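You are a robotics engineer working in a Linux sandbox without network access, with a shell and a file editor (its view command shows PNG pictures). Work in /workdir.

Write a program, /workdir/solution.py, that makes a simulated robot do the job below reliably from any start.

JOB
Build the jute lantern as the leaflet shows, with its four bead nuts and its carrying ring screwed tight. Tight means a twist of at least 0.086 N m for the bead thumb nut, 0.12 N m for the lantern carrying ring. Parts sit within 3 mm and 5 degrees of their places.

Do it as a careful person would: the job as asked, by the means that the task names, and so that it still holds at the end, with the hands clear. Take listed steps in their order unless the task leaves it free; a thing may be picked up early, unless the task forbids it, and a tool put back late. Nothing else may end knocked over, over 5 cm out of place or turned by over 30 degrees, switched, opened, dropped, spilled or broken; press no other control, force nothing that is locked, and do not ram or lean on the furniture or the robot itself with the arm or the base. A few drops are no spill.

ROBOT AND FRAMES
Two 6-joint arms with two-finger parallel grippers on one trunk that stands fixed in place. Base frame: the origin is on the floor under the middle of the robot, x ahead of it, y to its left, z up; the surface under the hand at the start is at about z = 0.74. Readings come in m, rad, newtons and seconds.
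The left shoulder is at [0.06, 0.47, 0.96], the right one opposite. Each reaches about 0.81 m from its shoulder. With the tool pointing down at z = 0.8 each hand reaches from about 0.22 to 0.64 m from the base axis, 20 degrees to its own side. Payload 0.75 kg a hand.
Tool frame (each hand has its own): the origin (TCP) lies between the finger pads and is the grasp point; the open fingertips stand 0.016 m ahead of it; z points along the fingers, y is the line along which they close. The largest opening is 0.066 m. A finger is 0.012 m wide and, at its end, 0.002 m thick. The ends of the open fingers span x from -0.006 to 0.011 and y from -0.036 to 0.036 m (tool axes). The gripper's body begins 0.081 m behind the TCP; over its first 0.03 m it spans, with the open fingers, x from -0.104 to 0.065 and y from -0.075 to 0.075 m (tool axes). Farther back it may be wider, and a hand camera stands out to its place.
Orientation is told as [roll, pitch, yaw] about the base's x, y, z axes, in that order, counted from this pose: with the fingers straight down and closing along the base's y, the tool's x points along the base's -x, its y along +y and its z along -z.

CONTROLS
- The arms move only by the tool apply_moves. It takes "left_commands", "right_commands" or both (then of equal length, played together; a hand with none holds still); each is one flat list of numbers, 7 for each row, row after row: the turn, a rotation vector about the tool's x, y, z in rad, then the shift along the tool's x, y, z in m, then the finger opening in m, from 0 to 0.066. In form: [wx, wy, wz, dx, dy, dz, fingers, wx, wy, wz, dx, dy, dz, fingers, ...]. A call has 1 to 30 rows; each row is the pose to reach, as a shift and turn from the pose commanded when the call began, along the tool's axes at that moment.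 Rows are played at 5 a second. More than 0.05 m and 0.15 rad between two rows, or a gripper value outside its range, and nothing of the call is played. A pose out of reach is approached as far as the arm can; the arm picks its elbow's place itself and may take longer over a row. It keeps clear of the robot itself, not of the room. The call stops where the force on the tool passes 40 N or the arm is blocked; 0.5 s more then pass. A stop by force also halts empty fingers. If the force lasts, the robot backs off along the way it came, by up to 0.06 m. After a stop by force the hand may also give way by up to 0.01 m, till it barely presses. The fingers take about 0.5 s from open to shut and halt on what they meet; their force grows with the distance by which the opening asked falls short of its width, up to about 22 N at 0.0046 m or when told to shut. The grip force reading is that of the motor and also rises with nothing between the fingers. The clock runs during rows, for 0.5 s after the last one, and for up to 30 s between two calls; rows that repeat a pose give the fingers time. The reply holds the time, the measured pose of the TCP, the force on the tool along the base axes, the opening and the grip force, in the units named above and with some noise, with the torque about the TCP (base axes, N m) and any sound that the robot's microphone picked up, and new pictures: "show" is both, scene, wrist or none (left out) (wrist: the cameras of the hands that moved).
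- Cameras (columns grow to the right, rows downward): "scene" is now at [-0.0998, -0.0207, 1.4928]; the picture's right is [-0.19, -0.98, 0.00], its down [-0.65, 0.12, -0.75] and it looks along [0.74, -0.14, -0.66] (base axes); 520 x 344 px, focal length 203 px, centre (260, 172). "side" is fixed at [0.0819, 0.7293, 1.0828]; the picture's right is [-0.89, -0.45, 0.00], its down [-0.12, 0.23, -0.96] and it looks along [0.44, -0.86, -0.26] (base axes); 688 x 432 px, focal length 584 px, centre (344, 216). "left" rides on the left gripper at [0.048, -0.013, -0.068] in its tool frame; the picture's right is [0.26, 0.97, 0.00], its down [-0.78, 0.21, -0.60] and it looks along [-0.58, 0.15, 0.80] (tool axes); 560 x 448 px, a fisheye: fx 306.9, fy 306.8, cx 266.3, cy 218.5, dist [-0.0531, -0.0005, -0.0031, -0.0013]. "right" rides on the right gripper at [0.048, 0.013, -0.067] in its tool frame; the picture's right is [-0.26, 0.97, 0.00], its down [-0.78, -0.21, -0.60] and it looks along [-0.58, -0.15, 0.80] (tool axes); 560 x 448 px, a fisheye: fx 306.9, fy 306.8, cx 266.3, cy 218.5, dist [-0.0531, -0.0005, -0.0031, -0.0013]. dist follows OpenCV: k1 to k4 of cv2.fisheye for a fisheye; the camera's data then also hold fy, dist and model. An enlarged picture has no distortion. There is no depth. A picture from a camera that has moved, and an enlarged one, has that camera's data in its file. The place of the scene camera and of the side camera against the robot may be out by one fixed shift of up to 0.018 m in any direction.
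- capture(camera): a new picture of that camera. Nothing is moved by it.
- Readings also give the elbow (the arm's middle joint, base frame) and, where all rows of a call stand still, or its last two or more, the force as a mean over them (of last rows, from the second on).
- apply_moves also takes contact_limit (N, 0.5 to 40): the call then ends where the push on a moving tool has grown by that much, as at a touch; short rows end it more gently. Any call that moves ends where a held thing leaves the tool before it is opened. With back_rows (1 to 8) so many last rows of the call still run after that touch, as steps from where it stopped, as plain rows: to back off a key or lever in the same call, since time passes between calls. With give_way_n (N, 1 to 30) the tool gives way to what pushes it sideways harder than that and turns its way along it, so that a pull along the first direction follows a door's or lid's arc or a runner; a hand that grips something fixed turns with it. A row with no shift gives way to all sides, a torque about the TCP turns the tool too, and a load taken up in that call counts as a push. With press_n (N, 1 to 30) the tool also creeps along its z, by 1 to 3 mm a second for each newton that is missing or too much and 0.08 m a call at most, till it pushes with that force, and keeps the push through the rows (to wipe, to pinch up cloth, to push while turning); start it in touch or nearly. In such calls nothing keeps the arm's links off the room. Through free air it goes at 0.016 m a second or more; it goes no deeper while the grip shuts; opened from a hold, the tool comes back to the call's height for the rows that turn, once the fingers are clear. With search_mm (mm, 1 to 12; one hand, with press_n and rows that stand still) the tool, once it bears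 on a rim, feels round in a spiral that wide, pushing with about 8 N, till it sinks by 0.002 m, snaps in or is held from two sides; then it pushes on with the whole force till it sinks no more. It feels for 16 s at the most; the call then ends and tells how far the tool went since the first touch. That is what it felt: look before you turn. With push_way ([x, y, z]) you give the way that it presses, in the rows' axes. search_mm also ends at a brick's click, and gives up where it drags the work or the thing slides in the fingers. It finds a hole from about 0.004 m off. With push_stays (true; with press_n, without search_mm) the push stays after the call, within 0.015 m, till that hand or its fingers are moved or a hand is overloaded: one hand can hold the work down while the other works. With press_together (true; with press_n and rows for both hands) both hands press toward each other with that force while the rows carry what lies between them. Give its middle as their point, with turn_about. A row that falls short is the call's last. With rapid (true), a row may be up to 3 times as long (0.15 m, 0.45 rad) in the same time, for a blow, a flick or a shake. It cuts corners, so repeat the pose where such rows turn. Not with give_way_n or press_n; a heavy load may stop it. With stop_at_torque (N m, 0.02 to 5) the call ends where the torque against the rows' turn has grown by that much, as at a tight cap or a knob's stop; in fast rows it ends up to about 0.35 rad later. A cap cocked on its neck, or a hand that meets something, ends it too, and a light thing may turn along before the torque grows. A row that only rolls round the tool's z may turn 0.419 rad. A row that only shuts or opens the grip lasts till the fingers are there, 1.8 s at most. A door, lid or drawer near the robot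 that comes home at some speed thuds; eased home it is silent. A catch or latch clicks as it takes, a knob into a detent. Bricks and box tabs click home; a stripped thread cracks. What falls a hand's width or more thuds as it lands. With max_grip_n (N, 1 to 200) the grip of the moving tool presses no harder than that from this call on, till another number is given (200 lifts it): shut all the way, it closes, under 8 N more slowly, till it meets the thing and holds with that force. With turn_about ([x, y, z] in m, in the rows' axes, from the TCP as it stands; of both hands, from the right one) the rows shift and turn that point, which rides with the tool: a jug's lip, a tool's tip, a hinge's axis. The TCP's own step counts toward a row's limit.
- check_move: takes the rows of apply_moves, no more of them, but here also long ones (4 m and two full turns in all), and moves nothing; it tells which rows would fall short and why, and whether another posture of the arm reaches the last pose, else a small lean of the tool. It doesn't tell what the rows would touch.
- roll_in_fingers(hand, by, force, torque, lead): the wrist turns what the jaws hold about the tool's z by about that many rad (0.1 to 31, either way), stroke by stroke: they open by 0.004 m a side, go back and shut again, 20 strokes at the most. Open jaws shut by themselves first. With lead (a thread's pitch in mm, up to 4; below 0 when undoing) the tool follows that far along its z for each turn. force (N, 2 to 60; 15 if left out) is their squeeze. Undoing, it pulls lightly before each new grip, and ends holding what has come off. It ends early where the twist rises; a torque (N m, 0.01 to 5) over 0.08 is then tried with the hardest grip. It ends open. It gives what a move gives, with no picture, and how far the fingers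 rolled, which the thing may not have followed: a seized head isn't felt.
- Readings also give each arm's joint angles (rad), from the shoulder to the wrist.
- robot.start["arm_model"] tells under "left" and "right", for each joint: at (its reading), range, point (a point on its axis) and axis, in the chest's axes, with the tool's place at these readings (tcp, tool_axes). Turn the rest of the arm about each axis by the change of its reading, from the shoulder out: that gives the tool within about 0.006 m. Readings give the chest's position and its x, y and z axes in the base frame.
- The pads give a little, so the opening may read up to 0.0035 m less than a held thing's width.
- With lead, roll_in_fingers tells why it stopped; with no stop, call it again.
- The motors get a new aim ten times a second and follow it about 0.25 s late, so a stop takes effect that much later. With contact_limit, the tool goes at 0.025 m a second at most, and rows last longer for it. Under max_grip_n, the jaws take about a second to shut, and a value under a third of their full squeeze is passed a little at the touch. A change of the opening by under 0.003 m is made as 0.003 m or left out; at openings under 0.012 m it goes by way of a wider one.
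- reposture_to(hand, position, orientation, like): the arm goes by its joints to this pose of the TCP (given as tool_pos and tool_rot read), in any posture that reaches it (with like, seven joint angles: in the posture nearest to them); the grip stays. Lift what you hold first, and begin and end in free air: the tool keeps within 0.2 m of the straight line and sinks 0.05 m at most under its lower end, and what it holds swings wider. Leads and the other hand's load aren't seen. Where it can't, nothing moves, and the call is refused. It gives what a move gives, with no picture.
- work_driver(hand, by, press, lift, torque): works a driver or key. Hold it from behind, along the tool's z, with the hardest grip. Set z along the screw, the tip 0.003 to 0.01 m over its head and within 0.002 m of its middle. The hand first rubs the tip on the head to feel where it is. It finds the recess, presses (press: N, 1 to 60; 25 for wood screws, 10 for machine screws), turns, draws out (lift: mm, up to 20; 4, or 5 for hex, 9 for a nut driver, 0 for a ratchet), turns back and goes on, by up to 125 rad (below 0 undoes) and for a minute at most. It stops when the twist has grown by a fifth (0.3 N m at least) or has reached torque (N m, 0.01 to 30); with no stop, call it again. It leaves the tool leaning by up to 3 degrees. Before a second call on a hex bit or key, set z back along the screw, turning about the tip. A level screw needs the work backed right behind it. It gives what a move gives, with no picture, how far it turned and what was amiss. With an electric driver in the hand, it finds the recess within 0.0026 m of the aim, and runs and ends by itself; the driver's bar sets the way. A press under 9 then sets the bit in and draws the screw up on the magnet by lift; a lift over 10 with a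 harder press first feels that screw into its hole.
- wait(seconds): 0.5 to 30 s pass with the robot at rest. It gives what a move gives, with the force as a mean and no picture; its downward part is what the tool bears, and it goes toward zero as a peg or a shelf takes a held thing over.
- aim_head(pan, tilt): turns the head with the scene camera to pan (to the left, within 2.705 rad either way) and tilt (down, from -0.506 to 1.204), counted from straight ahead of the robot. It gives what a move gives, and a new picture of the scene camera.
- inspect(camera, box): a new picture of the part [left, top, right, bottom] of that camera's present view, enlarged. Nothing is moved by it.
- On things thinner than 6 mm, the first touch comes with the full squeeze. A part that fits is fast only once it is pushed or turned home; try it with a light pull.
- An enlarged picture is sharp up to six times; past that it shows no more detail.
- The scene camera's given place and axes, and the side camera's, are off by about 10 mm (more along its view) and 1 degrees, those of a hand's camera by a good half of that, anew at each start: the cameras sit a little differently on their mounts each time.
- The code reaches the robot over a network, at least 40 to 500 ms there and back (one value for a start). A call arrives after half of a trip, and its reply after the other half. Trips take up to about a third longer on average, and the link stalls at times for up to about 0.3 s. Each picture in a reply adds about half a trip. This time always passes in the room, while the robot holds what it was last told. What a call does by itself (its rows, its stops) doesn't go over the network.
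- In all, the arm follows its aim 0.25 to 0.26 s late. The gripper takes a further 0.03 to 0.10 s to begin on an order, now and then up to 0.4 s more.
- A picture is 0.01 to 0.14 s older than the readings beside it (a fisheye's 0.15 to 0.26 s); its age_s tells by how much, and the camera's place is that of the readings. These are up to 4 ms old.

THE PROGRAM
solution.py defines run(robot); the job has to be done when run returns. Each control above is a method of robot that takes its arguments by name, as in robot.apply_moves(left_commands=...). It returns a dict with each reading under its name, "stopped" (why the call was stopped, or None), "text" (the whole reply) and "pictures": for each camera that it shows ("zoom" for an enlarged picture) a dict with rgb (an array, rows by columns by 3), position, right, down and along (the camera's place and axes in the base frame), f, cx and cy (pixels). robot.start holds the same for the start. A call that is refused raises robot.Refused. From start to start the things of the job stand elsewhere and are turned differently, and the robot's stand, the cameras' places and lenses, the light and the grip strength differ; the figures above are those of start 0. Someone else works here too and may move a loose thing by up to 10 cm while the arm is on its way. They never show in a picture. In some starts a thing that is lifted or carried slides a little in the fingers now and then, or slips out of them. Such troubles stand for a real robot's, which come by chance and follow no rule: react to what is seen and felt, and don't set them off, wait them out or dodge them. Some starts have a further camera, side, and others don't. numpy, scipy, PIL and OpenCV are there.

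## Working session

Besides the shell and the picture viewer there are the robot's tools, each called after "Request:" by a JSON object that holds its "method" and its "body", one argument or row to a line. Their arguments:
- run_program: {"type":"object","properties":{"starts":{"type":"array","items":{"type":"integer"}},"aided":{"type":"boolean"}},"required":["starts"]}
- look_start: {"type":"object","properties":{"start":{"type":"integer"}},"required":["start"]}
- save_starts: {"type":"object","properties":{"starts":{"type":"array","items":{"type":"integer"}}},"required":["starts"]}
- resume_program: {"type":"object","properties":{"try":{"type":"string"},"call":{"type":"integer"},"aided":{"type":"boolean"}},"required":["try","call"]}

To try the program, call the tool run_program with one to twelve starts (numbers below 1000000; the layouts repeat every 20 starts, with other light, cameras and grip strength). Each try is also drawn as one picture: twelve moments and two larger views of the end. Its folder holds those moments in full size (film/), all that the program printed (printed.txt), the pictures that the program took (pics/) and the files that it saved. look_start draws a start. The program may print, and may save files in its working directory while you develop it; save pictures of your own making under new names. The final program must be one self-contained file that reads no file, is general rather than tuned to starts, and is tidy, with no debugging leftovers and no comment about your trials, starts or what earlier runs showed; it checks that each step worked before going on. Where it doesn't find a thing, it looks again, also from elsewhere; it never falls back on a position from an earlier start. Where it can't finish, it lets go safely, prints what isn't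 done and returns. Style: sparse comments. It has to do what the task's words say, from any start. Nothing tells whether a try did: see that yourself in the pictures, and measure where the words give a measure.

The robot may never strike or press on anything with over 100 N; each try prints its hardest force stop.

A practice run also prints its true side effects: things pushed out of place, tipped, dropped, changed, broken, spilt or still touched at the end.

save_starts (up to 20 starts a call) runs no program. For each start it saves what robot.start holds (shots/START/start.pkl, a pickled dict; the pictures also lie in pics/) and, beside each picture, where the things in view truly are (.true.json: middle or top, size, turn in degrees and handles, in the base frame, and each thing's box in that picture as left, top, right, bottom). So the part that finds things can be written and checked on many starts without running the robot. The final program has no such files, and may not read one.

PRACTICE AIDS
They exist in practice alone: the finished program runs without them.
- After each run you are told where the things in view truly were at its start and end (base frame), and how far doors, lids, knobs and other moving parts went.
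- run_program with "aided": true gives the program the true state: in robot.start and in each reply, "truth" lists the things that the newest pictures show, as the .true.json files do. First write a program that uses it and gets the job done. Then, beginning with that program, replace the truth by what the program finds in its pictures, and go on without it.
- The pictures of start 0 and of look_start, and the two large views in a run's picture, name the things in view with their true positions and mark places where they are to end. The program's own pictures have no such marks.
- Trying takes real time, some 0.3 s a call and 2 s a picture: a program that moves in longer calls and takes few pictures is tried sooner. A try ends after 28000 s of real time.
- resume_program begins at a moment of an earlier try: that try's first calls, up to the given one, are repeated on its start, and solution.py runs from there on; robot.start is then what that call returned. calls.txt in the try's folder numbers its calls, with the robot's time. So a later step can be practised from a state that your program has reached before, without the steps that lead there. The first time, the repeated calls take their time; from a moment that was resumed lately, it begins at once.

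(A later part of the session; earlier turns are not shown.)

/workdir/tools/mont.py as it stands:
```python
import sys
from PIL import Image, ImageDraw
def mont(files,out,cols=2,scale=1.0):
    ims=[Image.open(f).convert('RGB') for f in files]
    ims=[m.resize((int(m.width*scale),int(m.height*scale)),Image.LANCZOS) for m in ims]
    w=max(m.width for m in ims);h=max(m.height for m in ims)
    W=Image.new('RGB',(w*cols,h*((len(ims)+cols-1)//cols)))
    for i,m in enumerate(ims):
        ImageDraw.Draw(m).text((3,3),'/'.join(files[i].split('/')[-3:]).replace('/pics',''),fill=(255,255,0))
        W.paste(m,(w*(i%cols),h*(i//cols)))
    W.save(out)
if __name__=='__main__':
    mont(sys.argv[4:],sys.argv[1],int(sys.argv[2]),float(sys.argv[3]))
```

Request:
{"method": "resume_program", "body": {
  "try": "017_start64",
  "call": 383
}}

```text
start 64: the program ran to its end; ended at 1204 s after 301 calls; force stops 0; side effects: ln ring is still touched; picture: runs/020_start64/film.png
truly, at the start (base frame, m): brass candle socket middle [0.318, 0.289, 0.758], turned -17.0 degrees; battery candle middle [0.399, -0.422, 0.777], turned 87.0 degrees; grooved lantern post middle [0.325, 0.105, 0.802], turned 90.0 degrees; grooved lantern post middle [0.325, 0.04, 0.802], turned -180.0 degrees; grooved lantern post middle [0.325, -0.23, 0.802], turned 90.0 degrees; grooved lantern post middle [0.325, -0.295, 0.802], turned -180.0 degrees; rosette panel middle [0.435, 0.24, 0.8], turned -90.0 degrees; rosette panel middle [0.535, -0.43, 0.8], turned -90.0 degrees; lattice panel middle [0.435, -0.43, 0.8], turned -90.0 degrees; lattice panel middle [0.535, 0.24, 0.8], turned -90.0 degrees; lantern top plate middle [0.49, 0.095, 0.761], turned -90.0 degrees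; lantern roof middle [0.486, -0.259, 0.787], turned -170.0 degrees; bead thumb nut middle [0.289, -0.081, 0.756], turned 90.0 degrees; bead thumb nut middle [0.282, -0.168, 0.756], turned 173.0 degrees; bead thumb nut middle [0.375, -0.319, 0.756], turned 107.0 degrees; bead thumb nut middle [0.266, -0.282, 0.756], turned -115.0 degrees
truly, at the end (base frame, m): brass candle socket middle [0.318, 0.289, 0.758], turned -17.0 degrees; battery candle middle [0.399, -0.422, 0.777], turned 87.0 degrees; grooved lantern post middle [0.41, -0.142, 0.814], turned 1.0 degrees; grooved lantern post middle [0.408, -0.049, 0.814], turned -89.0 degrees; grooved lantern post middle [0.5, -0.048, 0.814], turned -180.0 degrees; grooved lantern post middle [0.502, -0.14, 0.814], turned 90.0 degrees; rosette panel middle [0.435, 0.24, 0.8], turned -90.0 degrees; rosette panel middle [0.535, -0.43, 0.8], turned -90.0 degrees; lattice panel middle [0.435, -0.43, 0.8], turned -90.0 degrees; lattice panel middle [0.535, 0.24, 0.8], turned -90.0 degrees; lantern top plate middle [0.455, -0.095, 0.871], turned -178.0 degrees; lantern roof middle [0.455, -0.095, 0.907], turned -176.0 degrees; bead thumb nut middle [0.289, -0.081, 0.756], turned 90.0 degrees; bead thumb nut middle [0.282, -0.168, 0.756], turned 173.0 degrees; bead thumb nut middle [0.375, -0.319, 0.756], turned 107.0 degrees; bead thumb nut middle [0.266, -0.282, 0.756], turned -115.0 degrees
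^^^^^^^^^^^^^^^^^^^^^^^^^^^^^^^^^^^^^^^
  File "solution.py", line 10, in play
    if STATE['t']>1200: raise RuntimeError('time')
                        ^^^^^^^^^^^^^^^^^^^^^^^^^^
RuntimeError: time

calls 687 robot s 1203.5 cpu 20 MB 221
```

```bash
cd /workdir; d=$(ls -d runs/* | tail -1); echo $d; grep -v "look[0-9]" $d/log.txt | cut -c1-200 | sed 's/ lag .*//'
```

```text
runs/020_start64
[0 0s] restore /workdir/runs/017_start64/ck_11_386_614.6.pkl 614.60
[386 615s] STEP 15 roof
[394 639s] GONE roof [  32.16 -164.57   -0.69] 0.90 1.00
[394 639s] FOUND roof 0.79 0.88 0.90 p[  31.16 -164.27    0.46] lean[0.23 0.07] yaw10.3
[394 639s] EXAMINED roof p[  31.17 -164.21    0.4 ] lean[ 0.22 -0.05] yaw10.3
[394 639s] PLAN roof 0.03 pick right
[396 644s]     roof 0.85/308 p[  31.18 -164.28    0.11] lean[ 0.16 -0.11] yaw10.4 d [ 0.06 -0.06  0.08  0.01 -0.08 -0.29]
[399 651s] grip roof 27.90 30.00 [-0.08  0.41 -0.03 -1.55  0.39 -3.33]
[400 654s] squash gap 24.8 F 5.4 f [ 5.4  2.8 -2.7] m [-0.07  0.22  0.02]
[401 654s]     roof 0.76/322 p[  31.14 -163.33   38.66] lean[0.58 0.67] yaw9.8 d [-0.81  0.38 -0.61  0.68 -0.7   0.25]
[401 654s] PLAN roof 0.02 insert right
[404 670s] squash gap 24.5 F 4.7 f [-9.2 -8.4 -3.6] m [-0.06  0.06  0.02]
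[408 670s]     roof 0.73/917 p[ -1.45  -2.66 137.78] lean[0.33 0.28] yaw-0.2 d [ 0.15 -0.07 -0.28 -0.83 -0.01  0.48]
[408 670s]     plate 0.74/337 p[ -0.04  -1.66 118.22] lean[ 0.23 -0.05] yaw89.8 d [ 0.05  0.22 -0.01 -0.04 -0.14  0.2 ]
[408 670s] insert roof h 18.56 due inf misses 0 [-0.34  0.09 -0.04 -1.42 -1.  ] [-0.04  0.08  0.04]
[414 680s] squash gap 24.5 F 4.8 f [10.7 10.8  0.6] m [-0.21  0.19 -0.01]
[418 680s]     roof 0.74/905 p[ -0.65  -2.46 121.52] lean[0.48 0.08] yaw-0.4 d [ 0.04 -0.01  0.01  0.29  0.05  0.62]
[418 680s]     plate 0.69/290 p[ -0.11  -1.59 118.37] lean[ 0.36 -0.05] yaw89.9 d [-0.    0.12  0.13 -0.07  0.08  0.16]
[418 680s] insert roof h 2.14 due 5.00 misses 0 [-0.14  0.12 -0.34 -0.55 -0.87] [-0.21  0.19 -0.01]
[419 684s] squash gap 24.8 F 5.7 f [ 3.   3.7 11.9] m [-0.25  0.13 -0.05]
[423 684s]     roof 0.71/909 p[  0.1   -1.75 120.2 ] lean[0.65 0.28] yaw-0.5 d [-0.42  0.17 -0.5   0.19 -0.18 -0.12]
[423 684s]     plate 0.71/292 p[  0.19  -1.42 118.5 ] lean[0.55 0.03] yaw89.9 d [-0.08  0.19 -0.02  0.29  0.16  0.13]
[423 684s] insert roof h 0.69 due 1.30 misses 0 [-0.26  0.1  -0.43 -0.09 -0.33] [-0.25  0.13 -0.05]
[430 692s]     roof 0.79/992 p[ -0.19  -1.56 119.63] lean[ 0.17 -0.2 ] yaw-0.2 d [ 0.32 -0.55  0.25 -0.17 -0.21  0.2 ]
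[430 692s] PLACED roof 0.79 0.25 0.14 0.42
[430 692s] CHECKPOINT 16
[430 692s] STEP 16 ring
[439 713s] GONE ring [-159.75 -274.14   11.26] 1.00 0.97
[440 713s] FOUND ring 0.68 0.89 1.00 p[-160.9  -272.79   13.83] lean[ -0.07 -56.15] yaw1.2
[440 713s] EXAMINED ring p[-161.06 -272.8    14.03] lean[  0.07 -56.14] yaw1.0
[440 713s] PLAN ring 0.86 pick right
[443 723s]     ring 0.57/230 p[-161.54 -272.81   13.94] lean[ -0.03 -56.13] yaw-179.4 d [ 0.04  0.28 -0.05 -0.49 -0.02 -0.09]
[448 732s] grip ring 23.40 24.00 [-0.36 -0.32 -0.27 -0.45 -0.67 -0.68]
[449 735s] squash gap 23.4 F 9.7 f [-1.9  1.2 -5.2] m [-0.18 -0.18 -0.12]
[450 735s]     ring 0.64/92 p[-161.11 -273.78   51.35] lean[ -0.12 -56.42] yaw-178.5 d [-1.28 -0.63 -0.82 -0.14 -0.24 -0.05]
[450 735s] PLAN ring 0.71 insert right
[454 755s] squash gap 23.4 F 9.2 f [-6.5 -2.9  0.2] m [ 0.02 -0.05 -0.04]
[459 755s]     ring 0.72/327 p[ -0.33  -3.7  203.66] lean[1.34 1.67] yaw15.6 d [-1.09  0.39  0.86 -0.24 -0.08 -1.63]
[459 755s]     roof 0.76/683 p[ -0.29  -1.72 119.84] lean[0.14 0.03] yaw-0.4 d [-0.01 -0.39 -0.16 -0.05 -0.09  0.35]
[459 755s] insert ring h 10.42 due inf misses 0 [-1.63  1.22  1.   -0.22 -2.02] [0.12 0.11 0.13]
[463 764s] squash gap 23.4 F 9.6 f [-0.5  0.2  4.6] m [ 0.    0.02 -0.01]
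[468 764s]     ring 0.71/376 p[ -0.3   -1.94 193.03] lean[ 0.2  -0.73] yaw14.8 d [ 0.59  0.12  0.55  0.   -0.06  1.71]
[468 764s]     roof 0.74/639 p[ -0.47  -2.13 119.71] lean[0.04 0.01] yaw-0.2 d [ 0.02 -0.09  0.22 -0.18 -0.41 -0.13]
[468 764s] insert ring h -0.08 due 1.60 misses 0 [0.73 0.16 0.07 0.12 0.18] [ 0.    0.02 -0.01]
[476 772s]     ring 0.74/441 p[ -0.51  -2.09 193.42] lean[ 0.17 -0.14] yaw15.5 d [-0.58 -0.04  0.62 -0.11 -0.03  0.6 ]
[476 772s] PLACED ring 0.74 0.07 0.30 0.19
[476 772s] ARC ring right 20.00 -328.00 -484.00
[481 790s]     ring 0.73/206 p[ -0.5   -2.08 192.55] lean[0.06 1.03] yaw14.9 d [-1.03  0.01 -0.6   0.    0.09 -0.86]
[489 803s] shut gap 39.0 F 10.2 f [0.5 0.  1.5] m [-0.09  0.   -0.02]
[490 810s]    turn -484.00 twist -0.07 False gap 39.0 F 9.7 f [ -9.  -11.   -1.2] m [ 0.16 -0.11  0.14]
[495 816s]     ring 0.77/103 p[ -0.66  -1.22 192.91] lean[-0.01  0.03] yaw-124.0 d [-0.03 -0.06  0.27 -0.06  0.95 -0.13]
[495 816s] STROKE turns 0.39 height 6.19 tight False felt 0 over 0.00
[498 824s] shut gap 4.3 F 12.7 f [ 0.4 -0.5  2.3] m [-0.12  0.11  0.05]
[499 828s]    turn -484.00 twist -0.01 False gap 4.3 F 13.4 f [ -8.8 -11.3  -2.8] m [ 0.18 -0.08  0.08]
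[504 834s]     ring 0.74/134 p[ -0.7   -0.86 192.92] lean[0.21 0.14] yaw143.2 d [-0.14  0.16 -0.71 -0.16 -0.08  0.26]
[504 834s] STROKE turns 0.64 height 6.20 tight False felt 0 over 0.00
[505 837s] shut gap 39.0 F 9.5 f [-1.  -2.   1.8] m [-0.22  0.02 -0.02]
[506 841s]    turn -484.00 twist -0.07 False gap 39.0 F 9.3 f [ 6.1  6.3 10.2] m [-0.15  0.21 -0.02]
[511 847s]     ring 0.80/115 p[ -0.51  -0.91 192.18] lean[ 0.02 -0.03] yaw53.7 d [ 0.03 -0.03 -0.02  0.04 -0.09 -0.49]
[511 847s] STROKE turns 0.89 height 5.46 tight False felt 0 over 0.00
[512 853s] shut gap 4.7 F 13.1 f [-4.  -4.7 -0.5] m [-0.2   0.07  0.02]
[513 856s]    turn -484.00 twist -0.07 False gap 4.7 F 12.7 f [ -8.6 -11.4  -0.6] m [ 0.22 -0.01  0.14]
[518 863s]     ring 0.75/133 p[ -0.73  -0.81 192.25] lean[0.2  0.06] yaw-37.5 d [-0.06  0.14 -1.01 -0.18 -0.05  0.31]
[518 863s] STROKE turns 1.14 height 5.53 tight False felt 0 over 0.00
[520 867s] shut gap 39.0 F 9.4 f [-3.3 -2.8 -1. ] m [-0.06 -0.03  0.01]
[521 872s]    turn -484.00 twist -0.08 False gap 39.0 F 9.3 f [-3.1 -5.5 -0.3] m [-0.04 -0.01  0.07]
[526 879s]     ring 0.78/105 p[ -0.6   -0.74 191.58] lean[ 0.03 -0.03] yaw-125.4 d [ 0.03 -0.02  1.02 -0.08 -0.   -0.43]
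[526 879s] STROKE turns 1.39 height 4.86 tight False felt 0 over 0.00
[528 886s] shut gap 4.1 F 12.8 f [-0.1  0.1  0.6] m [ 0.09 -0.13 -0.02]
[529 890s]    turn -484.00 twist -0.07 False gap 4.1 F 13.2 f [ -8.6 -11.5  -0.9] m [ 0.15 -0.13  0.14]
[534 896s]     ring 0.74/137 p[ -0.8   -0.93 191.83] lean[0.23 0.13] yaw142.9 d [-0.13  0.18 -0.67 -0.14 -0.22  0.49]
[534 896s] STROKE turns 1.64 height 5.10 tight False felt 0 over 0.00
[535 900s] shut gap 39.0 F 9.3 f [-0.8 -0.7  1.6] m [-0.15  0.14  0.01]
[536 903s]    turn -484.00 twist -0.06 False gap 39.0 F 9.9 f [ -8.5 -12.   -3.1] m [ 0.15 -0.04  0.11]
[541 909s]     ring 0.79/111 p[ -0.63  -0.62 191.21] lean[ 0.05 -0.04] yaw54.0 d [ 0.05 -0.    0.33 -0.    0.19 -0.37]
[541 909s] STROKE turns 1.89 height 4.49 tight False felt 0 over 0.00
[542 916s] shut gap 4.5 F 12.9 f [-7.7 -7.1  0.4] m [ 0.23 -0.15 -0.01]
[543 919s]    turn -484.00 twist -0.03 False gap 4.5 F 12.5 f [ -8.2 -12.3   0.2] m [ 0.2  -0.07  0.1 ]
[548 926s]     ring 0.75/135 p[ -0.74  -0.6  191.21] lean[0.21 0.1 ] yaw-36.7 d [-0.09  0.16 -0.44 -0.19 -0.09  0.25]
[548 926s] STROKE turns 2.14 height 4.49 tight False felt 0 over 0.00
[549 929s] shut gap 39.0 F 9.6 f [-2.8 -1.7 -0.4] m [-0.08 -0.08  0.  ]
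[550 934s]    turn -484.00 twist -0.06 False gap 39.0 F 9.6 f [ -8.8 -12.   -2. ] m [ 0.11 -0.1   0.11]
[555 940s]     ring 0.77/109 p[ -0.51  -0.69 190.58] lean[0.03 0.01] yaw-125.7 d [-0.   -0.03  0.81  0.07 -0.17 -0.39]
[555 940s] STROKE turns 2.39 height 3.85 tight False felt 0 over 0.00
[557 947s] shut gap 4.3 F 13.1 f [-7.6 -7.1 -0.7] m [ 0.25 -0.21  0.04]
[558 951s]    turn -484.00 twist -0.03 False gap 4.3 F 13.2 f [ -8.7 -11.4  -0.3] m [ 0.2  -0.14  0.12]
[563 957s]     ring 0.76/131 p[ -0.87  -0.63 190.73] lean[0.21 0.16] yaw143.0 d [-0.15  0.15 -0.7  -0.22 -0.01  0.4 ]
[563 957s] STROKE turns 2.64 height 4.01 tight False felt 0 over 0.00
[565 962s] shut gap 39.0 F 9.2 f [-4.8 -4.7 -0.5] m [-0.09  0.08  0.03]
[566 966s]    turn -484.00 twist -0.07 False gap 39.0 F 9.2 f [ -9.3 -12.7  -3.2] m [ 0.15 -0.06  0.13]
[571 972s]     ring 0.78/111 p[ -0.61  -0.53 190.02] lean[ 0.06 -0.06] yaw54.4 d [ 0.06  0.01  0.89  0.05 -0.02 -0.46]
[571 972s] STROKE turns 2.89 height 3.30 tight False felt 0 over 0.00
[573 980s] shut gap 4.1 F 13.7 f [-3.4 -3.4  0.4] m [ 0.15 -0.06  0.01]
[574 983s]    turn -484.00 twist -0.05 False gap 4.1 F 13.9 f [ -8.1 -11.4  -3.7] m [ 0.12 -0.13  0.11]
[579 990s]     ring 0.76/133 p[ -0.86  -0.54 190.25] lean[0.24 0.09] yaw-37.4 d [-0.08  0.19 -0.74 -0.15 -0.02  0.48]
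[579 990s] STROKE turns 3.14 height 3.53 tight False felt 0 over 0.00
[580 993s] shut gap 39.0 F 9.6 f [-8.  -6.8 -0.3] m [ 0.15 -0.16  0.01]
[581 997s]    turn -484.00 twist -0.10 False gap 39.0 F 9.5 f [ -8.8 -12.3  -3.7] m [ 0.06 -0.09  0.14]
[586 1003s]     ring 0.76/100 p[ -0.52  -0.37 189.7 ] lean[ 0.07 -0.02] yaw-125.9 d [ 0.03  0.01  0.28  0.15  0.02 -0.31]
[586 1003s] STROKE turns 3.39 height 2.97 tight False felt 0 over 0.00
[587 1009s] shut gap 4.5 F 12.8 f [-4.3 -3.3 -0.1] m [-0.17  0.01  0.04]
[588 1013s]    turn -484.00 twist -0.05 False gap 4.5 F 12.9 f [ -8.  -11.9  -1.8] m [ 0.23 -0.05  0.13]
[593 1019s]     ring 0.74/132 p[ -0.68  -0.29 189.82] lean[0.24 0.12] yaw143.0 d [-0.12  0.19 -0.68 -0.16 -0.01  0.36]
[593 1019s] STROKE turns 3.64 height 3.09 tight False felt 0 over 0.00
[596 1025s] shut gap 39.0 F 9.2 f [-0.6 -1.   2.3] m [-0.25  0.07  0.  ]
[597 1028s]    turn -484.00 twist -0.10 False gap 39.0 F 9.4 f [ -8.2 -12.3  -1.2] m [ 0.08 -0.02  0.13]
[602 1034s]     ring 0.79/115 p[ -0.51  -0.21 189.06] lean[ 0.04 -0.03] yaw55.1 d [ 0.04 -0.01  1.46 -0.09 -0.   -0.51]
[602 1034s] STROKE turns 3.89 height 2.33 tight False felt 0 over 0.00
[604 1042s] shut gap 4.4 F 12.6 f [-4.  -2.   0.7] m [-0.04 -0.01 -0.02]
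[605 1045s]    turn -484.00 twist -0.02 False gap 4.4 F 12.9 f [ -8.  -11.9   0.4] m [ 0.22 -0.07  0.1 ]
[610 1051s]     ring 0.77/134 p[ -0.83  -0.31 189.21] lean[0.22 0.06] yaw-36.7 d [-0.05  0.17 -0.52 -0.3  -0.18  0.41]
[610 1051s] STROKE turns 4.14 height 2.49 tight False felt 0 over 0.00
[611 1055s] shut gap 39.0 F 9.4 f [-7.6 -6.6  0.3] m [ 0.17 -0.17 -0.03]
[612 1059s]    turn -484.00 twist -0.04 False gap 39.0 F 9.9 f [ -8.4 -12.6  -0.6] m [ 0.18 -0.09  0.11]
[617 1065s]     ring 0.77/108 p[ -0.61  -0.35 188.64] lean[ 0.1  -0.02] yaw-126.6 d [ 0.03  0.04 -0.26  0.08 -0.03 -0.33]
[617 1065s] STROKE turns 4.39 height 1.92 tight False felt 0 over 0.00
[618 1071s] shut gap 4.1 F 13.1 f [-5.6 -4.4 -0.4] m [-0.03 -0.06 -0.02]
[619 1076s]    turn -484.00 twist 0.01 False gap 4.1 F 13.1 f [ -7.9 -12.   -0.2] m [ 0.2  -0.15  0.08]
[624 1082s]     ring 0.75/132 p[ -0.77  -0.23 188.81] lean[0.24 0.11] yaw142.9 d [-0.1   0.19 -0.51 -0.1   0.08  0.41]
[624 1082s] STROKE turns 4.64 height 2.09 tight False felt 0 over 0.00
[625 1085s] shut gap 39.0 F 9.4 f [-6.  -5.1  0.6] m [-0.09 -0.1  -0.04]
[626 1090s]    turn -484.00 twist -0.13 False gap 39.0 F 9.8 f [ -8.5 -12.2  -0.9] m [ 0.03 -0.04  0.15]
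[631 1096s]     ring 0.80/111 p[ -0.29  -0.12 188.13] lean[ 0.1  -0.04] yaw54.7 d [ 0.05  0.05  0.99  0.25  0.08 -0.43]
[631 1096s] STROKE turns 4.89 height 1.41 tight False felt 0 over 0.00
[633 1103s] shut gap 4.1 F 12.8 f [-5.7 -5.2  0.1] m [ 0.02 -0.02 -0.02]
[634 1107s]    turn -484.00 twist -0.06 False gap 4.1 F 13.0 f [ -8.3 -11.8  -0.8] m [ 0.18 -0.11  0.14]
[639 1114s]     ring 0.76/132 p[ -0.61  -0.26 188.15] lean[0.21 0.09] yaw-36.4 d [-0.08  0.16 -0.29 -0.34 -0.19  0.27]
[639 1114s] STROKE turns 5.14 height 1.43 tight False felt 0 over 0.00
[640 1117s] shut gap 39.0 F 9.7 f [-4.3 -3.4 -0.7] m [-0.02 -0.05  0.01]
[641 1121s]    turn -484.00 twist -0.07 False gap 39.0 F 9.8 f [ -7.9 -11.8   0. ] m [ 0.13 -0.05  0.12]
[646 1127s]     ring 0.77/106 p[ -0.67  -0.1  187.36] lean[ 0.05 -0.04] yaw-126.0 d [ 0.04 -0.01  0.57 -0.16  0.19 -0.55]
[646 1127s] STROKE turns 5.39 height 0.64 tight False felt 0 over 0.00
[647 1133s] shut gap 4.2 F 13.2 f [-3.6 -4.  -0.8] m [-0.18  0.04  0.02]
[648 1136s]    turn -433.88 twist -0.02 False gap 4.2 F 12.1 f [-7.8 -9.2 -0.9] m [ 0.21 -0.05  0.09]
[649 1138s]    turn -473.99 twist -0.03 False gap 4.2 F 13.0 f [ -7.5 -10.6  -1.1] m [ 0.18 -0.15  0.11]
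[650 1139s]    turn -484.00 twist -0.06 False gap 4.2 F 13.3 f [ -8.3 -10.3  -2. ] m [ 0.21 -0.11  0.15]
[655 1146s]     ring 0.75/129 p[ -0.88  -0.17 187.75] lean[0.24 0.11] yaw142.9 d [-0.1   0.19 -0.89 -0.06 -0.09  0.64]
[655 1146s] STROKE turns 5.64 height 1.03 tight False felt 0 over 0.25
[658 1151s] shut gap 39.0 F 9.8 f [-3.  -4.2  0.1] m [ 0.09 -0.07  0.01]
[659 1155s]    turn -434.53 twist -0.05 False gap 39.0 F 9.4 f [-7.4 -8.7 -0.9] m [ 0.11 -0.14  0.08]
[660 1158s]    turn -474.64 twist -0.08 False gap 39.0 F 9.6 f [ -8.3 -11.1  -1.3] m [ 0.13 -0.07  0.13]
[661 1160s]    turn -484.00 twist 0.00 False gap 39.0 F 9.7 f [-3.8 -6.9 -0.4] m [ 0.04 -0.01  0.01]
[666 1166s]     ring 0.79/114 p[ -0.68  -0.16 187.16] lean[ 0.01 -0.01] yaw54.5 d [ 0.02 -0.04  1.16 -0.01  0.02 -0.34]
[666 1166s] STROKE turns 5.89 height 0.44 tight False felt 0 over 0.25
[669 1174s] shut gap 4.7 F 12.3 f [-2.6 -2.1  0.6] m [ 0.17 -0.13  0.03]
[670 1177s]    turn -432.98 twist -0.20 False gap 4.8 F 12.8 f [-6.5 -8.4 -0.8] m [ 0.1  -0.01  0.24]
[675 1183s]     ring 0.76/164 p[ -0.63  -0.46 187.47] lean[0.09 0.04] yaw16.8 d [-0.03  0.04  2.37  0.06 -0.32  0.42]
[675 1183s] STROKE turns 6.00 height 0.75 tight True felt 1 over 0.36
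[677 1188s] shut gap 39.0 F 9.6 f [-8.4 -5.1 -0.1] m [-0.04 -0.12 -0.02]
[678 1191s]    turn -380.55 twist 0.08 False gap 25.9 F 6.8 f [10.1  8.2  3.4] m [-0.11  0.14 -0.05]
[683 1196s]     ring 0.53/130 p[ -1.1   -0.52 186.85] lean[0.09 0.05] yaw-24.9 d [-0.04  0.04 -1.51 -0.52 -0.15 -0.52]
[683 1196s] STROKE turns 6.11 height 0.12 tight False felt 0 over 0.36
[687 1204s] shut gap 20.4 F 7.1 f [ 6.1  5.6 -1.1] m [-0.06  0.14 -0.21]
Traceback (most recent call last):
  File "<string>", line 60, in run
  File "solution.py", line 6, in go
    log('STEP',n,place.kind); w.fit_in(place); checkpoint(w,str(n+1))
                              ~~~~~~~~^^^^^^^
  File "/workdir/src/j_job.py", line 310, in fit_in
    self.persist(self.screw, place)
    ~~~~~~~~~~~~^^^^^^^^^^^^^^^^^^^
  File "solution.py", line 13, in <lambda>
    Builder.persist=lambda self,step,place: step(place,1)
                                            ~~~~^^^^^^^^^
  File "/workdir/src/j_job.py", line 245, in screw
    arm.play(sweep(heading, end, pitch * (heading - end) / (2 * np.pi) + 0.5 * MM), free=False, stop_at_torque=torque)
    ~~~~~~~~^^^^^^^^^^^^^^^^^^^^^^^^^^^^^^^^^^^^^^^^^^^^^^^^^^^^^^^^^^^^^^^^^^^^^^^^^^^^^^^^^^^^^^^^^^^^^^^^^^^^^^^^^^
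  File "solution.py", line 10, in play
    if STATE['t']>1200: raise RuntimeError('time')
                        ^^^^^^^^^^^^^^^^^^^^^^^^^^
RuntimeError: time
```

```bash
cd /workdir && ls -l --time-style=+%T runs/020_start64/looks | awk '{print $6,$7}' | sed -n '2,60p' | tr '\n' ';'; echo; grep "look[0-9]" runs/020_start64/log.txt | cut -d' ' -f1-3 | tr '\n' ';'; ls runs/020_start64/looks | tail -2; python3 tools/mont.py /tmp/m.png 1 1 $(ls runs/020_start64/looks/*.jpg | tail -2)
```

```text
14:47:54 066.jpg;14:48:01 067.jpg;14:48:06 068.jpg;14:48:20 069.jpg;14:48:44 070.jpg;14:48:59 071.jpg;14:49:16 072.jpg;14:49:35 073.jpg;14:49:47 074.jpg;14:49:54 075.jpg;14:50:05 076.jpg;14:50:24 077.jpg;14:51:01 078.jpg;14:51:32 079.jpg;14:51:58 080.jpg;14:52:13 081.jpg;14:53:28 082.jpg;14:54:29 083.jpg;14:55:20 084.jpg;14:56:22 085.jpg;14:57:33 086.jpg;14:58:41 087.jpg;14:59:42 088.jpg;15:00:43 089.jpg;15:01:52 090.jpg;15:03:04 091.jpg;15:04:03 092.jpg;15:05:18 093.jpg;15:06:10 094.jpg;15:07:02 095.jpg;15:07:48 096.jpg;15:08:49 097.jpg;15:09:42 098.jpg;15:10:43 099.jpg;15:11:29 100.jpg;15:12:42 101.jpg;15:13:43 102.jpg;15:14:57 103.jpg;15:16:08 104.jpg;15:16:53 105.jpg;15:17:32 106.jpg;
[391 631s] look66;[394 639s] look67;[396 644s] look68;[401 654s] look69;[408 670s] look70;[418 680s] look71;[423 684s] look72;[430 692s] look73;[435 708s] look74;[439 713s] look75;[443 723s] look76;[450 735s] look77;[459 755s] look78;[468 764s] look79;[476 772s] look80;[481 790s] look81;[495 816s] look82;[504 834s] look83;[511 847s] look84;[518 863s] look85;[526 879s] look86;[534 896s] look87;[541 909s] look88;[548 926s] look89;[555 940s] look90;[563 957s] look91;[571 972s] look92;[579 990s] look93;[586 1003s] look94;[593 1019s] look95;[602 1034s] look96;[610 1051s] look97;[617 1065s] look98;[624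 1082s] look99;[631 1096s] look100;[639 1114s] look101;[646 1127s] look102;[655 1146s] look103;[666 1166s] look104;[675 1183s] look105;[683 1196s] look106;105.jpg
106.jpg
```

View /tmp/m.png

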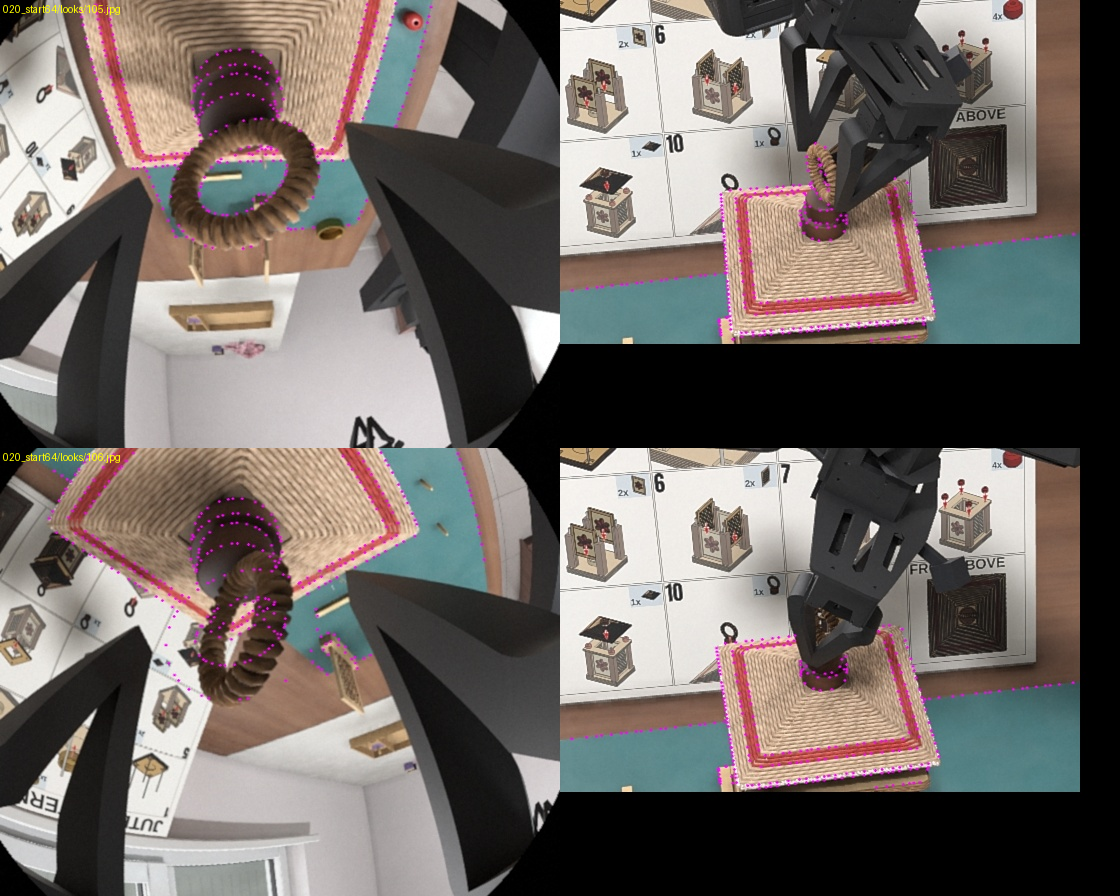

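```bash
cd /workdir
cat tools/ev; echo == 75; awk '/STEP 1 /,0' runs/017_start75/log.txt | grep -v "look[0-9]" | cut -c1-170 | head -60
```

```text
#!/bin/bash
# ev RUN from-pattern [n] [extra pattern]: events only
sed -n "/${2:-STEP}/,\$p" /workdir/runs/$1/log.txt | grep -E "STEP|TROUBLE|PLACED|PLAN|STOPPED|HUNT|GONE|ARC|FINAL|Error|${4:-zzz}" | sed -E 's/\[ +/[/g; s/ +/ /g; s/([0-9])\.([0-9])[0-9]+/\1.\2/g; s/-0\.0?([] ])/0\1/g; s/([[ ])0\.0?([] ])/\10\2/g; s/([0-9])\.([] ])/\1\2/g; s/ \]/]/g' | cut -c1-${W:-130} | head -${3:-60}
== 75
[141 231s] STEP 1 candle
[151 260s] GONE candle [ 154.93 -297.19    9.21] 1.00 1.00
[152 260s] FOUND candle 0.69 0.54 0.98 p[ 155.19 -294.46    8.62] lean[56.95 -6.04] yaw84.0
[152 260s] EXAMINED candle p[ 154.63 -294.91    9.3 ] lean[56.96 -5.9 ] yaw84.1
[152 260s] PLAN candle inf None None
[152 260s] TROUBLE Trouble('no hand can bring the candle to its place')
[161 278s] GONE candle [ 154.63 -294.91    9.3 ] 0.98 1.00
[162 278s] FOUND candle 0.68 0.52 0.99 p[ 155.22 -294.53    8.6 ] lean[56.95 -6.04] yaw84.0
[162 278s] EXAMINED candle p[ 154.68 -294.94    9.18] lean[56.95 -5.94] yaw84.1
[162 278s] PLAN candle inf None None
[162 278s] TROUBLE Trouble('no hand can bring the candle to its place')
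[171 297s] GONE candle [ 154.68 -294.94    9.18] 0.98 1.00
[172 297s] FOUND candle 0.68 0.53 0.98 p[ 155.07 -294.58    8.58] lean[56.96 -5.99] yaw84.0
[172 297s] EXAMINED candle p[ 154.56 -294.98    9.17] lean[56.97 -5.82] yaw84.2
[172 297s] PLAN candle inf None None
[172 297s] TROUBLE Trouble('no hand can bring the candle to its place')
[181 316s] GONE candle [ 154.56 -294.98    9.17] 0.99 1.00
[182 316s] FOUND candle 0.68 0.52 0.99 p[ 155.12 -294.54    8.46] lean[56.96 -6.  ] yaw84.0
[182 316s] EXAMINED candle p[ 154.58 -294.95    9.19] lean[56.96 -5.87] yaw84.2
[182 316s] PLAN candle inf None None
[182 316s] TROUBLE Trouble('no hand can bring the candle to its place')
[191 335s] GONE candle [ 154.58 -294.95    9.19] 0.99 1.00
[192 335s] FOUND candle 0.68 0.53 0.99 p[ 155.12 -294.39    8.48] lean[56.96 -5.97] yaw84.1
[192 335s] EXAMINED candle p[ 154.51 -294.91    9.18] lean[56.96 -5.83] yaw84.2
[192 335s] PLAN candle inf None None
[192 335s] TROUBLE Trouble('no hand can bring the candle to its place')
[201 352s] GONE candle [ 154.51 -294.91    9.18] 0.99 1.00
[202 352s] FOUND candle 0.68 0.53 0.99 p[ 155.2  -294.65    8.6 ] lean[56.95 -6.09] yaw83.9
[202 352s] EXAMINED candle p[ 154.76 -295.05    9.08] lean[56.96 -5.9 ] yaw84.1
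[202 352s] PLAN candle inf None None
[202 352s] TROUBLE Trouble('no hand can bring the candle to its place')
Traceback (most recent call last):
  File "<string>", line 60, in run
  File "solution.py", line 11, in go
    log('STEP',n,place.kind); w.fit_in(place); checkpoint(w,str(n+1))
                              ~~~~~~~~^^^^^^^
  File "/workdir/src/j_job.py", line 308, in fit_in
    self.persist(self.put, place)
    ~~~~~~~~~~~~^^^^^^^^^^^^^^^^^
  File "/workdir/src/j_job.py", line 295, in persist
    raise last
  File "/workdir/src/j_job.py", line 287, in persist
    return step(place, attempt)
  File "/workdir/src/j_job.py", line 186, in put
    arm = self.fetch(place, attempt % 2 == 0)
  File "/workdir/src/j_job.py", line 174, in fetch
    raise Trouble(f'no hand can bring the {part.name} to its place')
<run_path>.Trouble: no hand can bring the candle to its place
```

```bash
cd /workdir && grep "STEP\|TROUBLE\|PLAN\|HUNT\|PLACED\|grip\|misses [1-9]" runs/017_start62/log.txt | cut -c1-130; cat dev/mock.py
```

```text
[71 117s] STEP 0 socket
[78 126s] PLAN socket 4.19 pick left
[84 148s] grip socket 48.90 50.00 [-0.27 -0.04 -0.16  0.68 -0.19 -0.05]
[87 151s] PLAN socket 4.15 set_down left
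[99 177s] PLAN socket 2.81 pick right
[108 210s] grip socket 4.80 6.00 [ 0.23  0.07  0.12  0.6   0.23 -0.57]
[111 213s] PLAN socket 3.32 insert right
[140 266s] PLACED socket 0.84 0.88 0.18 0.14
[140 266s] STEP 1 candle
[150 300s] PLAN candle 3.27 pick right
[157 327s] grip candle 37.20 38.00 [-0.   -0.03  0.03 -0.48  0.38 -0.92]
[158 330s] TROUBLE Stopped('the right arm was stopped in row 6 (right hand): the held thing left the tool; the commanded pose is n
[171 353s] PLAN candle 3.27 pick right
[182 384s] grip candle 36.90 38.00 [-0.02 -0.08  0.05  0.12 -0.09  1.74]
[184 387s] PLAN candle 2.64 insert right
[212 434s] PLACED candle 0.78 1.51 0.52 0.61
[212 434s] STEP 2 post
[218 455s] PLAN post 2.75 pick left
[218 455s] PLAN post 2.75 pick left
[227 479s] grip post 27.00 28.30 [ 0.08 -0.03 -0.36  0.3   0.2  -0.7 ]
[229 482s] PLAN post 2.74 insert left
[278 547s] PLACED post 0.81 0.14 0.21 0.10
[278 547s] STEP 3 post
[283 566s] PLAN post 1.37 pick right
[283 566s] PLAN post 1.37 pick right
[293 590s] grip post 19.20 20.00 [-0.07 -0.64 -0.55  2.45 -0.21  0.62]
[295 593s] PLAN post 0.89 insert right
[324 637s] insert post h 127.27 due 127.00 misses 1 [ 0.22 -0.67  2.21  1.07  0.73] [-0.13  0.13  0.19]
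[335 649s] insert post h 125.17 due 127.00 misses 2 [ 0.27 -0.28 -2.29  0.43 -0.2 ] [-0.16  0.19  0.21]
[352 669s] insert post h 106.50 due 106.00 misses 1 [0.59 0.03 1.84 0.4  0.36] [-0.2   0.17 -0.01]
[360 678s] insert post h 102.21 due 106.00 misses 2 [-0.01 -0.11 -2.2   0.26 -0.6 ] [-0.03  0.13  0.13]
[384 708s] insert post h 4.67 due 4.00 misses 1 [0.37 0.34 1.98 0.31 0.67] [-0.19  0.24  0.17]
[391 716s] insert post h 3.76 due 4.00 misses 2 [ 0.16  0.24 -2.65 -0.27  0.09] [-0.14  0.26  0.15]
[407 734s] insert post h 3.64 due 1.68 misses 1 [-0.1   0.41  1.81 -0.06  0.17] [-0.26  0.32  0.17]
[415 742s] insert post h 4.33 due 1.64 misses 2 [-0.15  0.51 -2.61  0.05  0.4 ] [-0.14  0.3  -0.04]
[422 750s] insert post h 3.99 due 4.00 misses 3 [ 0.04  0.59 -0.23  0.07  0.73] [-0.12  0.42  0.27]
[438 768s] insert post h 4.38 due 2.00 misses 1 [-0.03  0.58  1.57 -0.08  0.67] [-0.13  0.34 -0.07]
[449 781s] insert post h 4.61 due 4.00 misses 2 [ 0.02  0.32 -2.54  0.22  0.6 ] [-0.21  0.38  0.3 ]
[456 789s] insert post h 4.18 due 4.00 misses 3 [ 0.02  0.65 -0.3  -0.24  0.72] [-0.08  0.46  0.2 ]
[467 802s] insert post h 4.43 due 4.00 misses 4 [-0.14 -0.01  2.14  0.31  0.41] [-0.16  0.15 -0.21]
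[478 814s] insert post h 4.99 due 4.00 misses 5 [ 0.04  0.3  -2.56  0.43  0.67] [-0.31  0.29 -0.08]
[489 827s] insert post h 4.26 due 4.00 misses 6 [-0.    0.25 -0.2   0.41  0.68] [-0.09  0.41 -0.09]
[500 840s] insert post h 4.58 due 4.00 misses 7 [ 0.33 -0.01  2.29  0.29  0.2 ] [-0.24  0.19 -0.13]
[507 847s] insert post h 3.88 due 4.00 misses 8 [-0.29  0.26 -2.8  -0.27  0.09] [-0.21  0.34  0.16]
[519 860s] PLACED post 0.78 0.18 0.24 0.13
[519 860s] STEP 4 post
[525 882s] PLAN post 0.43 pick right
[525 882s] PLAN post 0.43 pick right
[531 901s] grip post 19.20 20.00 [ 0.09 -0.15 -0.2   1.41 -1.35  0.89]
[533 904s] PLAN post 0.41 insert right
[588 976s] PLACED post 0.83 0.46 0.12 0.11
[588 976s] STEP 5 post
[593 995s] PLAN post 1.45 pick left
[602 1021s] grip post 19.20 20.00 [ 0.11  0.46 -0.15 -0.72  1.44 -0.71]
[604 1024s] PLAN post 1.44 set_down left
[615 1050s] PLAN post 0.16 pick right
[629 1084s] grip post 19.20 20.00 [-0.28 -0.48  0.26  1.3  -1.15 -0.77]
[631 1087s] PLAN post 0.15 insert right
[686 1166s] PLACED post 0.76 0.29 0.07 0.13
"""Kinematic dry run of the whole job: python3 dev/mock.py [-v] [-kinds] layouts"""
exec(open('/workdir/dev/harness.py').read())
VERB='-v' in sys.argv
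RINGS={1:(-140,-374,-7,-51),5:(-63,-352,-13,-54),6:(-188,-287,49,-27),7:(-145,-289,-31,-46),8:(-69,-411,-9,56),11:(128,-436,-3,57),13:(-71,-278,-13,-54),14:(39,-359,-2,56),15:(-112,-392,-57,-3),9:(30,-345,-2,56)}
OUT=[]
def note(*a):
    if VERB and a[0] not in('insert','shut','   turn','STROKE','grip'): log(*a)
    if a[0]=='PLAN': OUT.append(f'{a[3]and a[3][:3]}{a[4]and a[4][0].upper()}{a[2]:.1f}')
    if a[0]=='TROUBLE': OUT.append(f'!!{a[1]}')
    if a[0]=='ARC': OUT.append(f'arc{a[2][0].upper()}{a[4]-a[5]:.0f}@{a[3]:.0f}')
state=lambda *a:''
class Fake:
    class Refused(Exception): pass
    def __init__(s,n): s.start=pickle.load(open(f'/workdir/shots/{n%20}/start.pkl','rb')); s.T={}; s.gap=dict(left=OPEN,right=OPEN); s.low=1
    def reply(s,stopped=None):
        r=dict(stopped=stopped)
        for k,T in s.T.items(): r.update({k+'_tool_pos':T[:3,3],k+'_tool_rot':Rotation.from_matrix(T[:3,:3]@TOOL_DOWN).as_euler('xyz'),k+'_finger_gap':s.gap[k],k+'_moment':[0,0,0]})
        return r
    def reposture_to(s,hand,position,orientation,like):
        s.T[hand]=frame(Rotation.from_euler('xyz',orientation).as_matrix()@TOOL_DOWN,position); return s.reply()
    def apply_moves(s,left_commands=None,right_commands=None,**o):
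        k='left' if left_commands else 'right'; rows=np.reshape(left_commands or right_commands,(-1,7)); arm=[a for a in s.w.arms if a.name==k][0]
        assert len(rows)<=30 and rows[:,6].min()>=0 and rows[:,6].max()<=OPEN+1e-9
        P=s.T[k]@frame(turn(rows[:,:3]),rows[:,3:6]); STATE['t']+=.2*len(rows)+.9; STATE['calls']+=1
        if 'stop_at_torque' in o and s.place.miss(s.w.built[-1])[1]+THREADS[s.place.kind][1]<1e-5: return s.reply('stopped; now the measured')
        s.T[k]=P[-1]; s.gap[k]=max(rows[-1,6],arm.hold.width-MM if arm.hold else 0)
        q=joints_at(arm.side,P); skip=[p for p in s.w.parts if arm.hold and norm(carry(p.T,p.shape.middle)-arm.hand()[:3,3])<.07 and p.name==s.place.kind]
        s.low=min(s.low,clearance(arm.hull(q,np.maximum(rows[:,6],s.gap[k])),s.w.obstacles(arm,skip),.01).min())
        return s.reply()
Arm.trail=lambda self,q,way:np.zeros(6)
def look(self,eyes,subjects=(),*a,**k):
    STATE['t']+=1.5; self.quality=1; return [(1,100)]*len(subjects)
Cell.look=look
Finder.scan=lambda self:[self.park(a) for a in self.arms]
Finder.survey=lambda *a:None
def examine(self,part):
    self.views=[]; self.peer(*self.spot(part),[part]); return part
Finder.examine=examine
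_insert=Worker.insert
def insert(self,arm,place,goal):
    part=arm.held; _insert(self,arm,place,goal); part.T=place.T@place.turn_of(part); arm.take(part)
Worker.insert=insert
Survey.bare=lambda s,p,t:np.ones(len(p),bool)
def setup(n):
    R=Fake(n); w=Builder(R); R.w=w; w.stand_at(at(*-trueB(n))); w.parts=true_parts(w,n); w.overviews=[Survey.__new__(Survey)]
    for p in w.parts:
        if p.name!='panel': p.label=None
    x,y,a,b=RINGS.get(n%20) or list(RINGS.values())[n%10]; Rr=rot_z(np.arctan2(b,a)+np.pi/2)@RING_LYING; sh=w.shapes['ring']
    w.parts.append(Body('ring',resting(sh,Rr,vec(x,y,0)*MM+Rr@sh.middle),sh))
    for a in w.arms: a.sync(HOME)
    return w,R
if __name__=='__main__':
  only=[a[2:] for a in sys.argv if a.startswith('--')]
  for n in [int(a) for a in sys.argv[1:] if a.isdigit()]:
    w,R=setup(n); t0=time.process_time(); STATE['t']=0; line=[]
    for place in w.places():
        R.place=place; OUT.clear(); R.low=1; t=STATE['t']
        try:
            if only and place.kind not in only: raise Trouble('skip')
            w.persist=lambda step,place:step(place,1)
            w.fit_in(place)
        except Trouble as e:
            if str(e)!='skip': OUT.append(f'FAIL({e})')
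            for a in w.arms:
                a.held=a.hold=None; a.sync(HOME)
            if not w.built or w.built[-1].name!=place.kind or norm(w.built[-1].p-place.T[:3,3])>.02:
                c=w.candidates(place); p=min(c,key=lambda p:norm(p.p-place.T[:3,3])); p.T=shifted(place.T,-UP*THREADS.get(place.kind,[0,0])[1]); w.built.append(p)
        if OUT: line.append(f"{place.kind[:3]}: {' '.join(o for i,o in enumerate(OUT) if not i or o!=OUT[i-1])}"+(f' low{R.low/MM:.1f}' if R.low<.5*MM else '')+(f" {STATE['t']-t:.0f}s" if STATE['t']-t>200 else ''))
    print(n,f"{STATE['t']:.0f}s cpu{time.process_time()-t0:.0f} |",' | '.join(line),flush=True)
```

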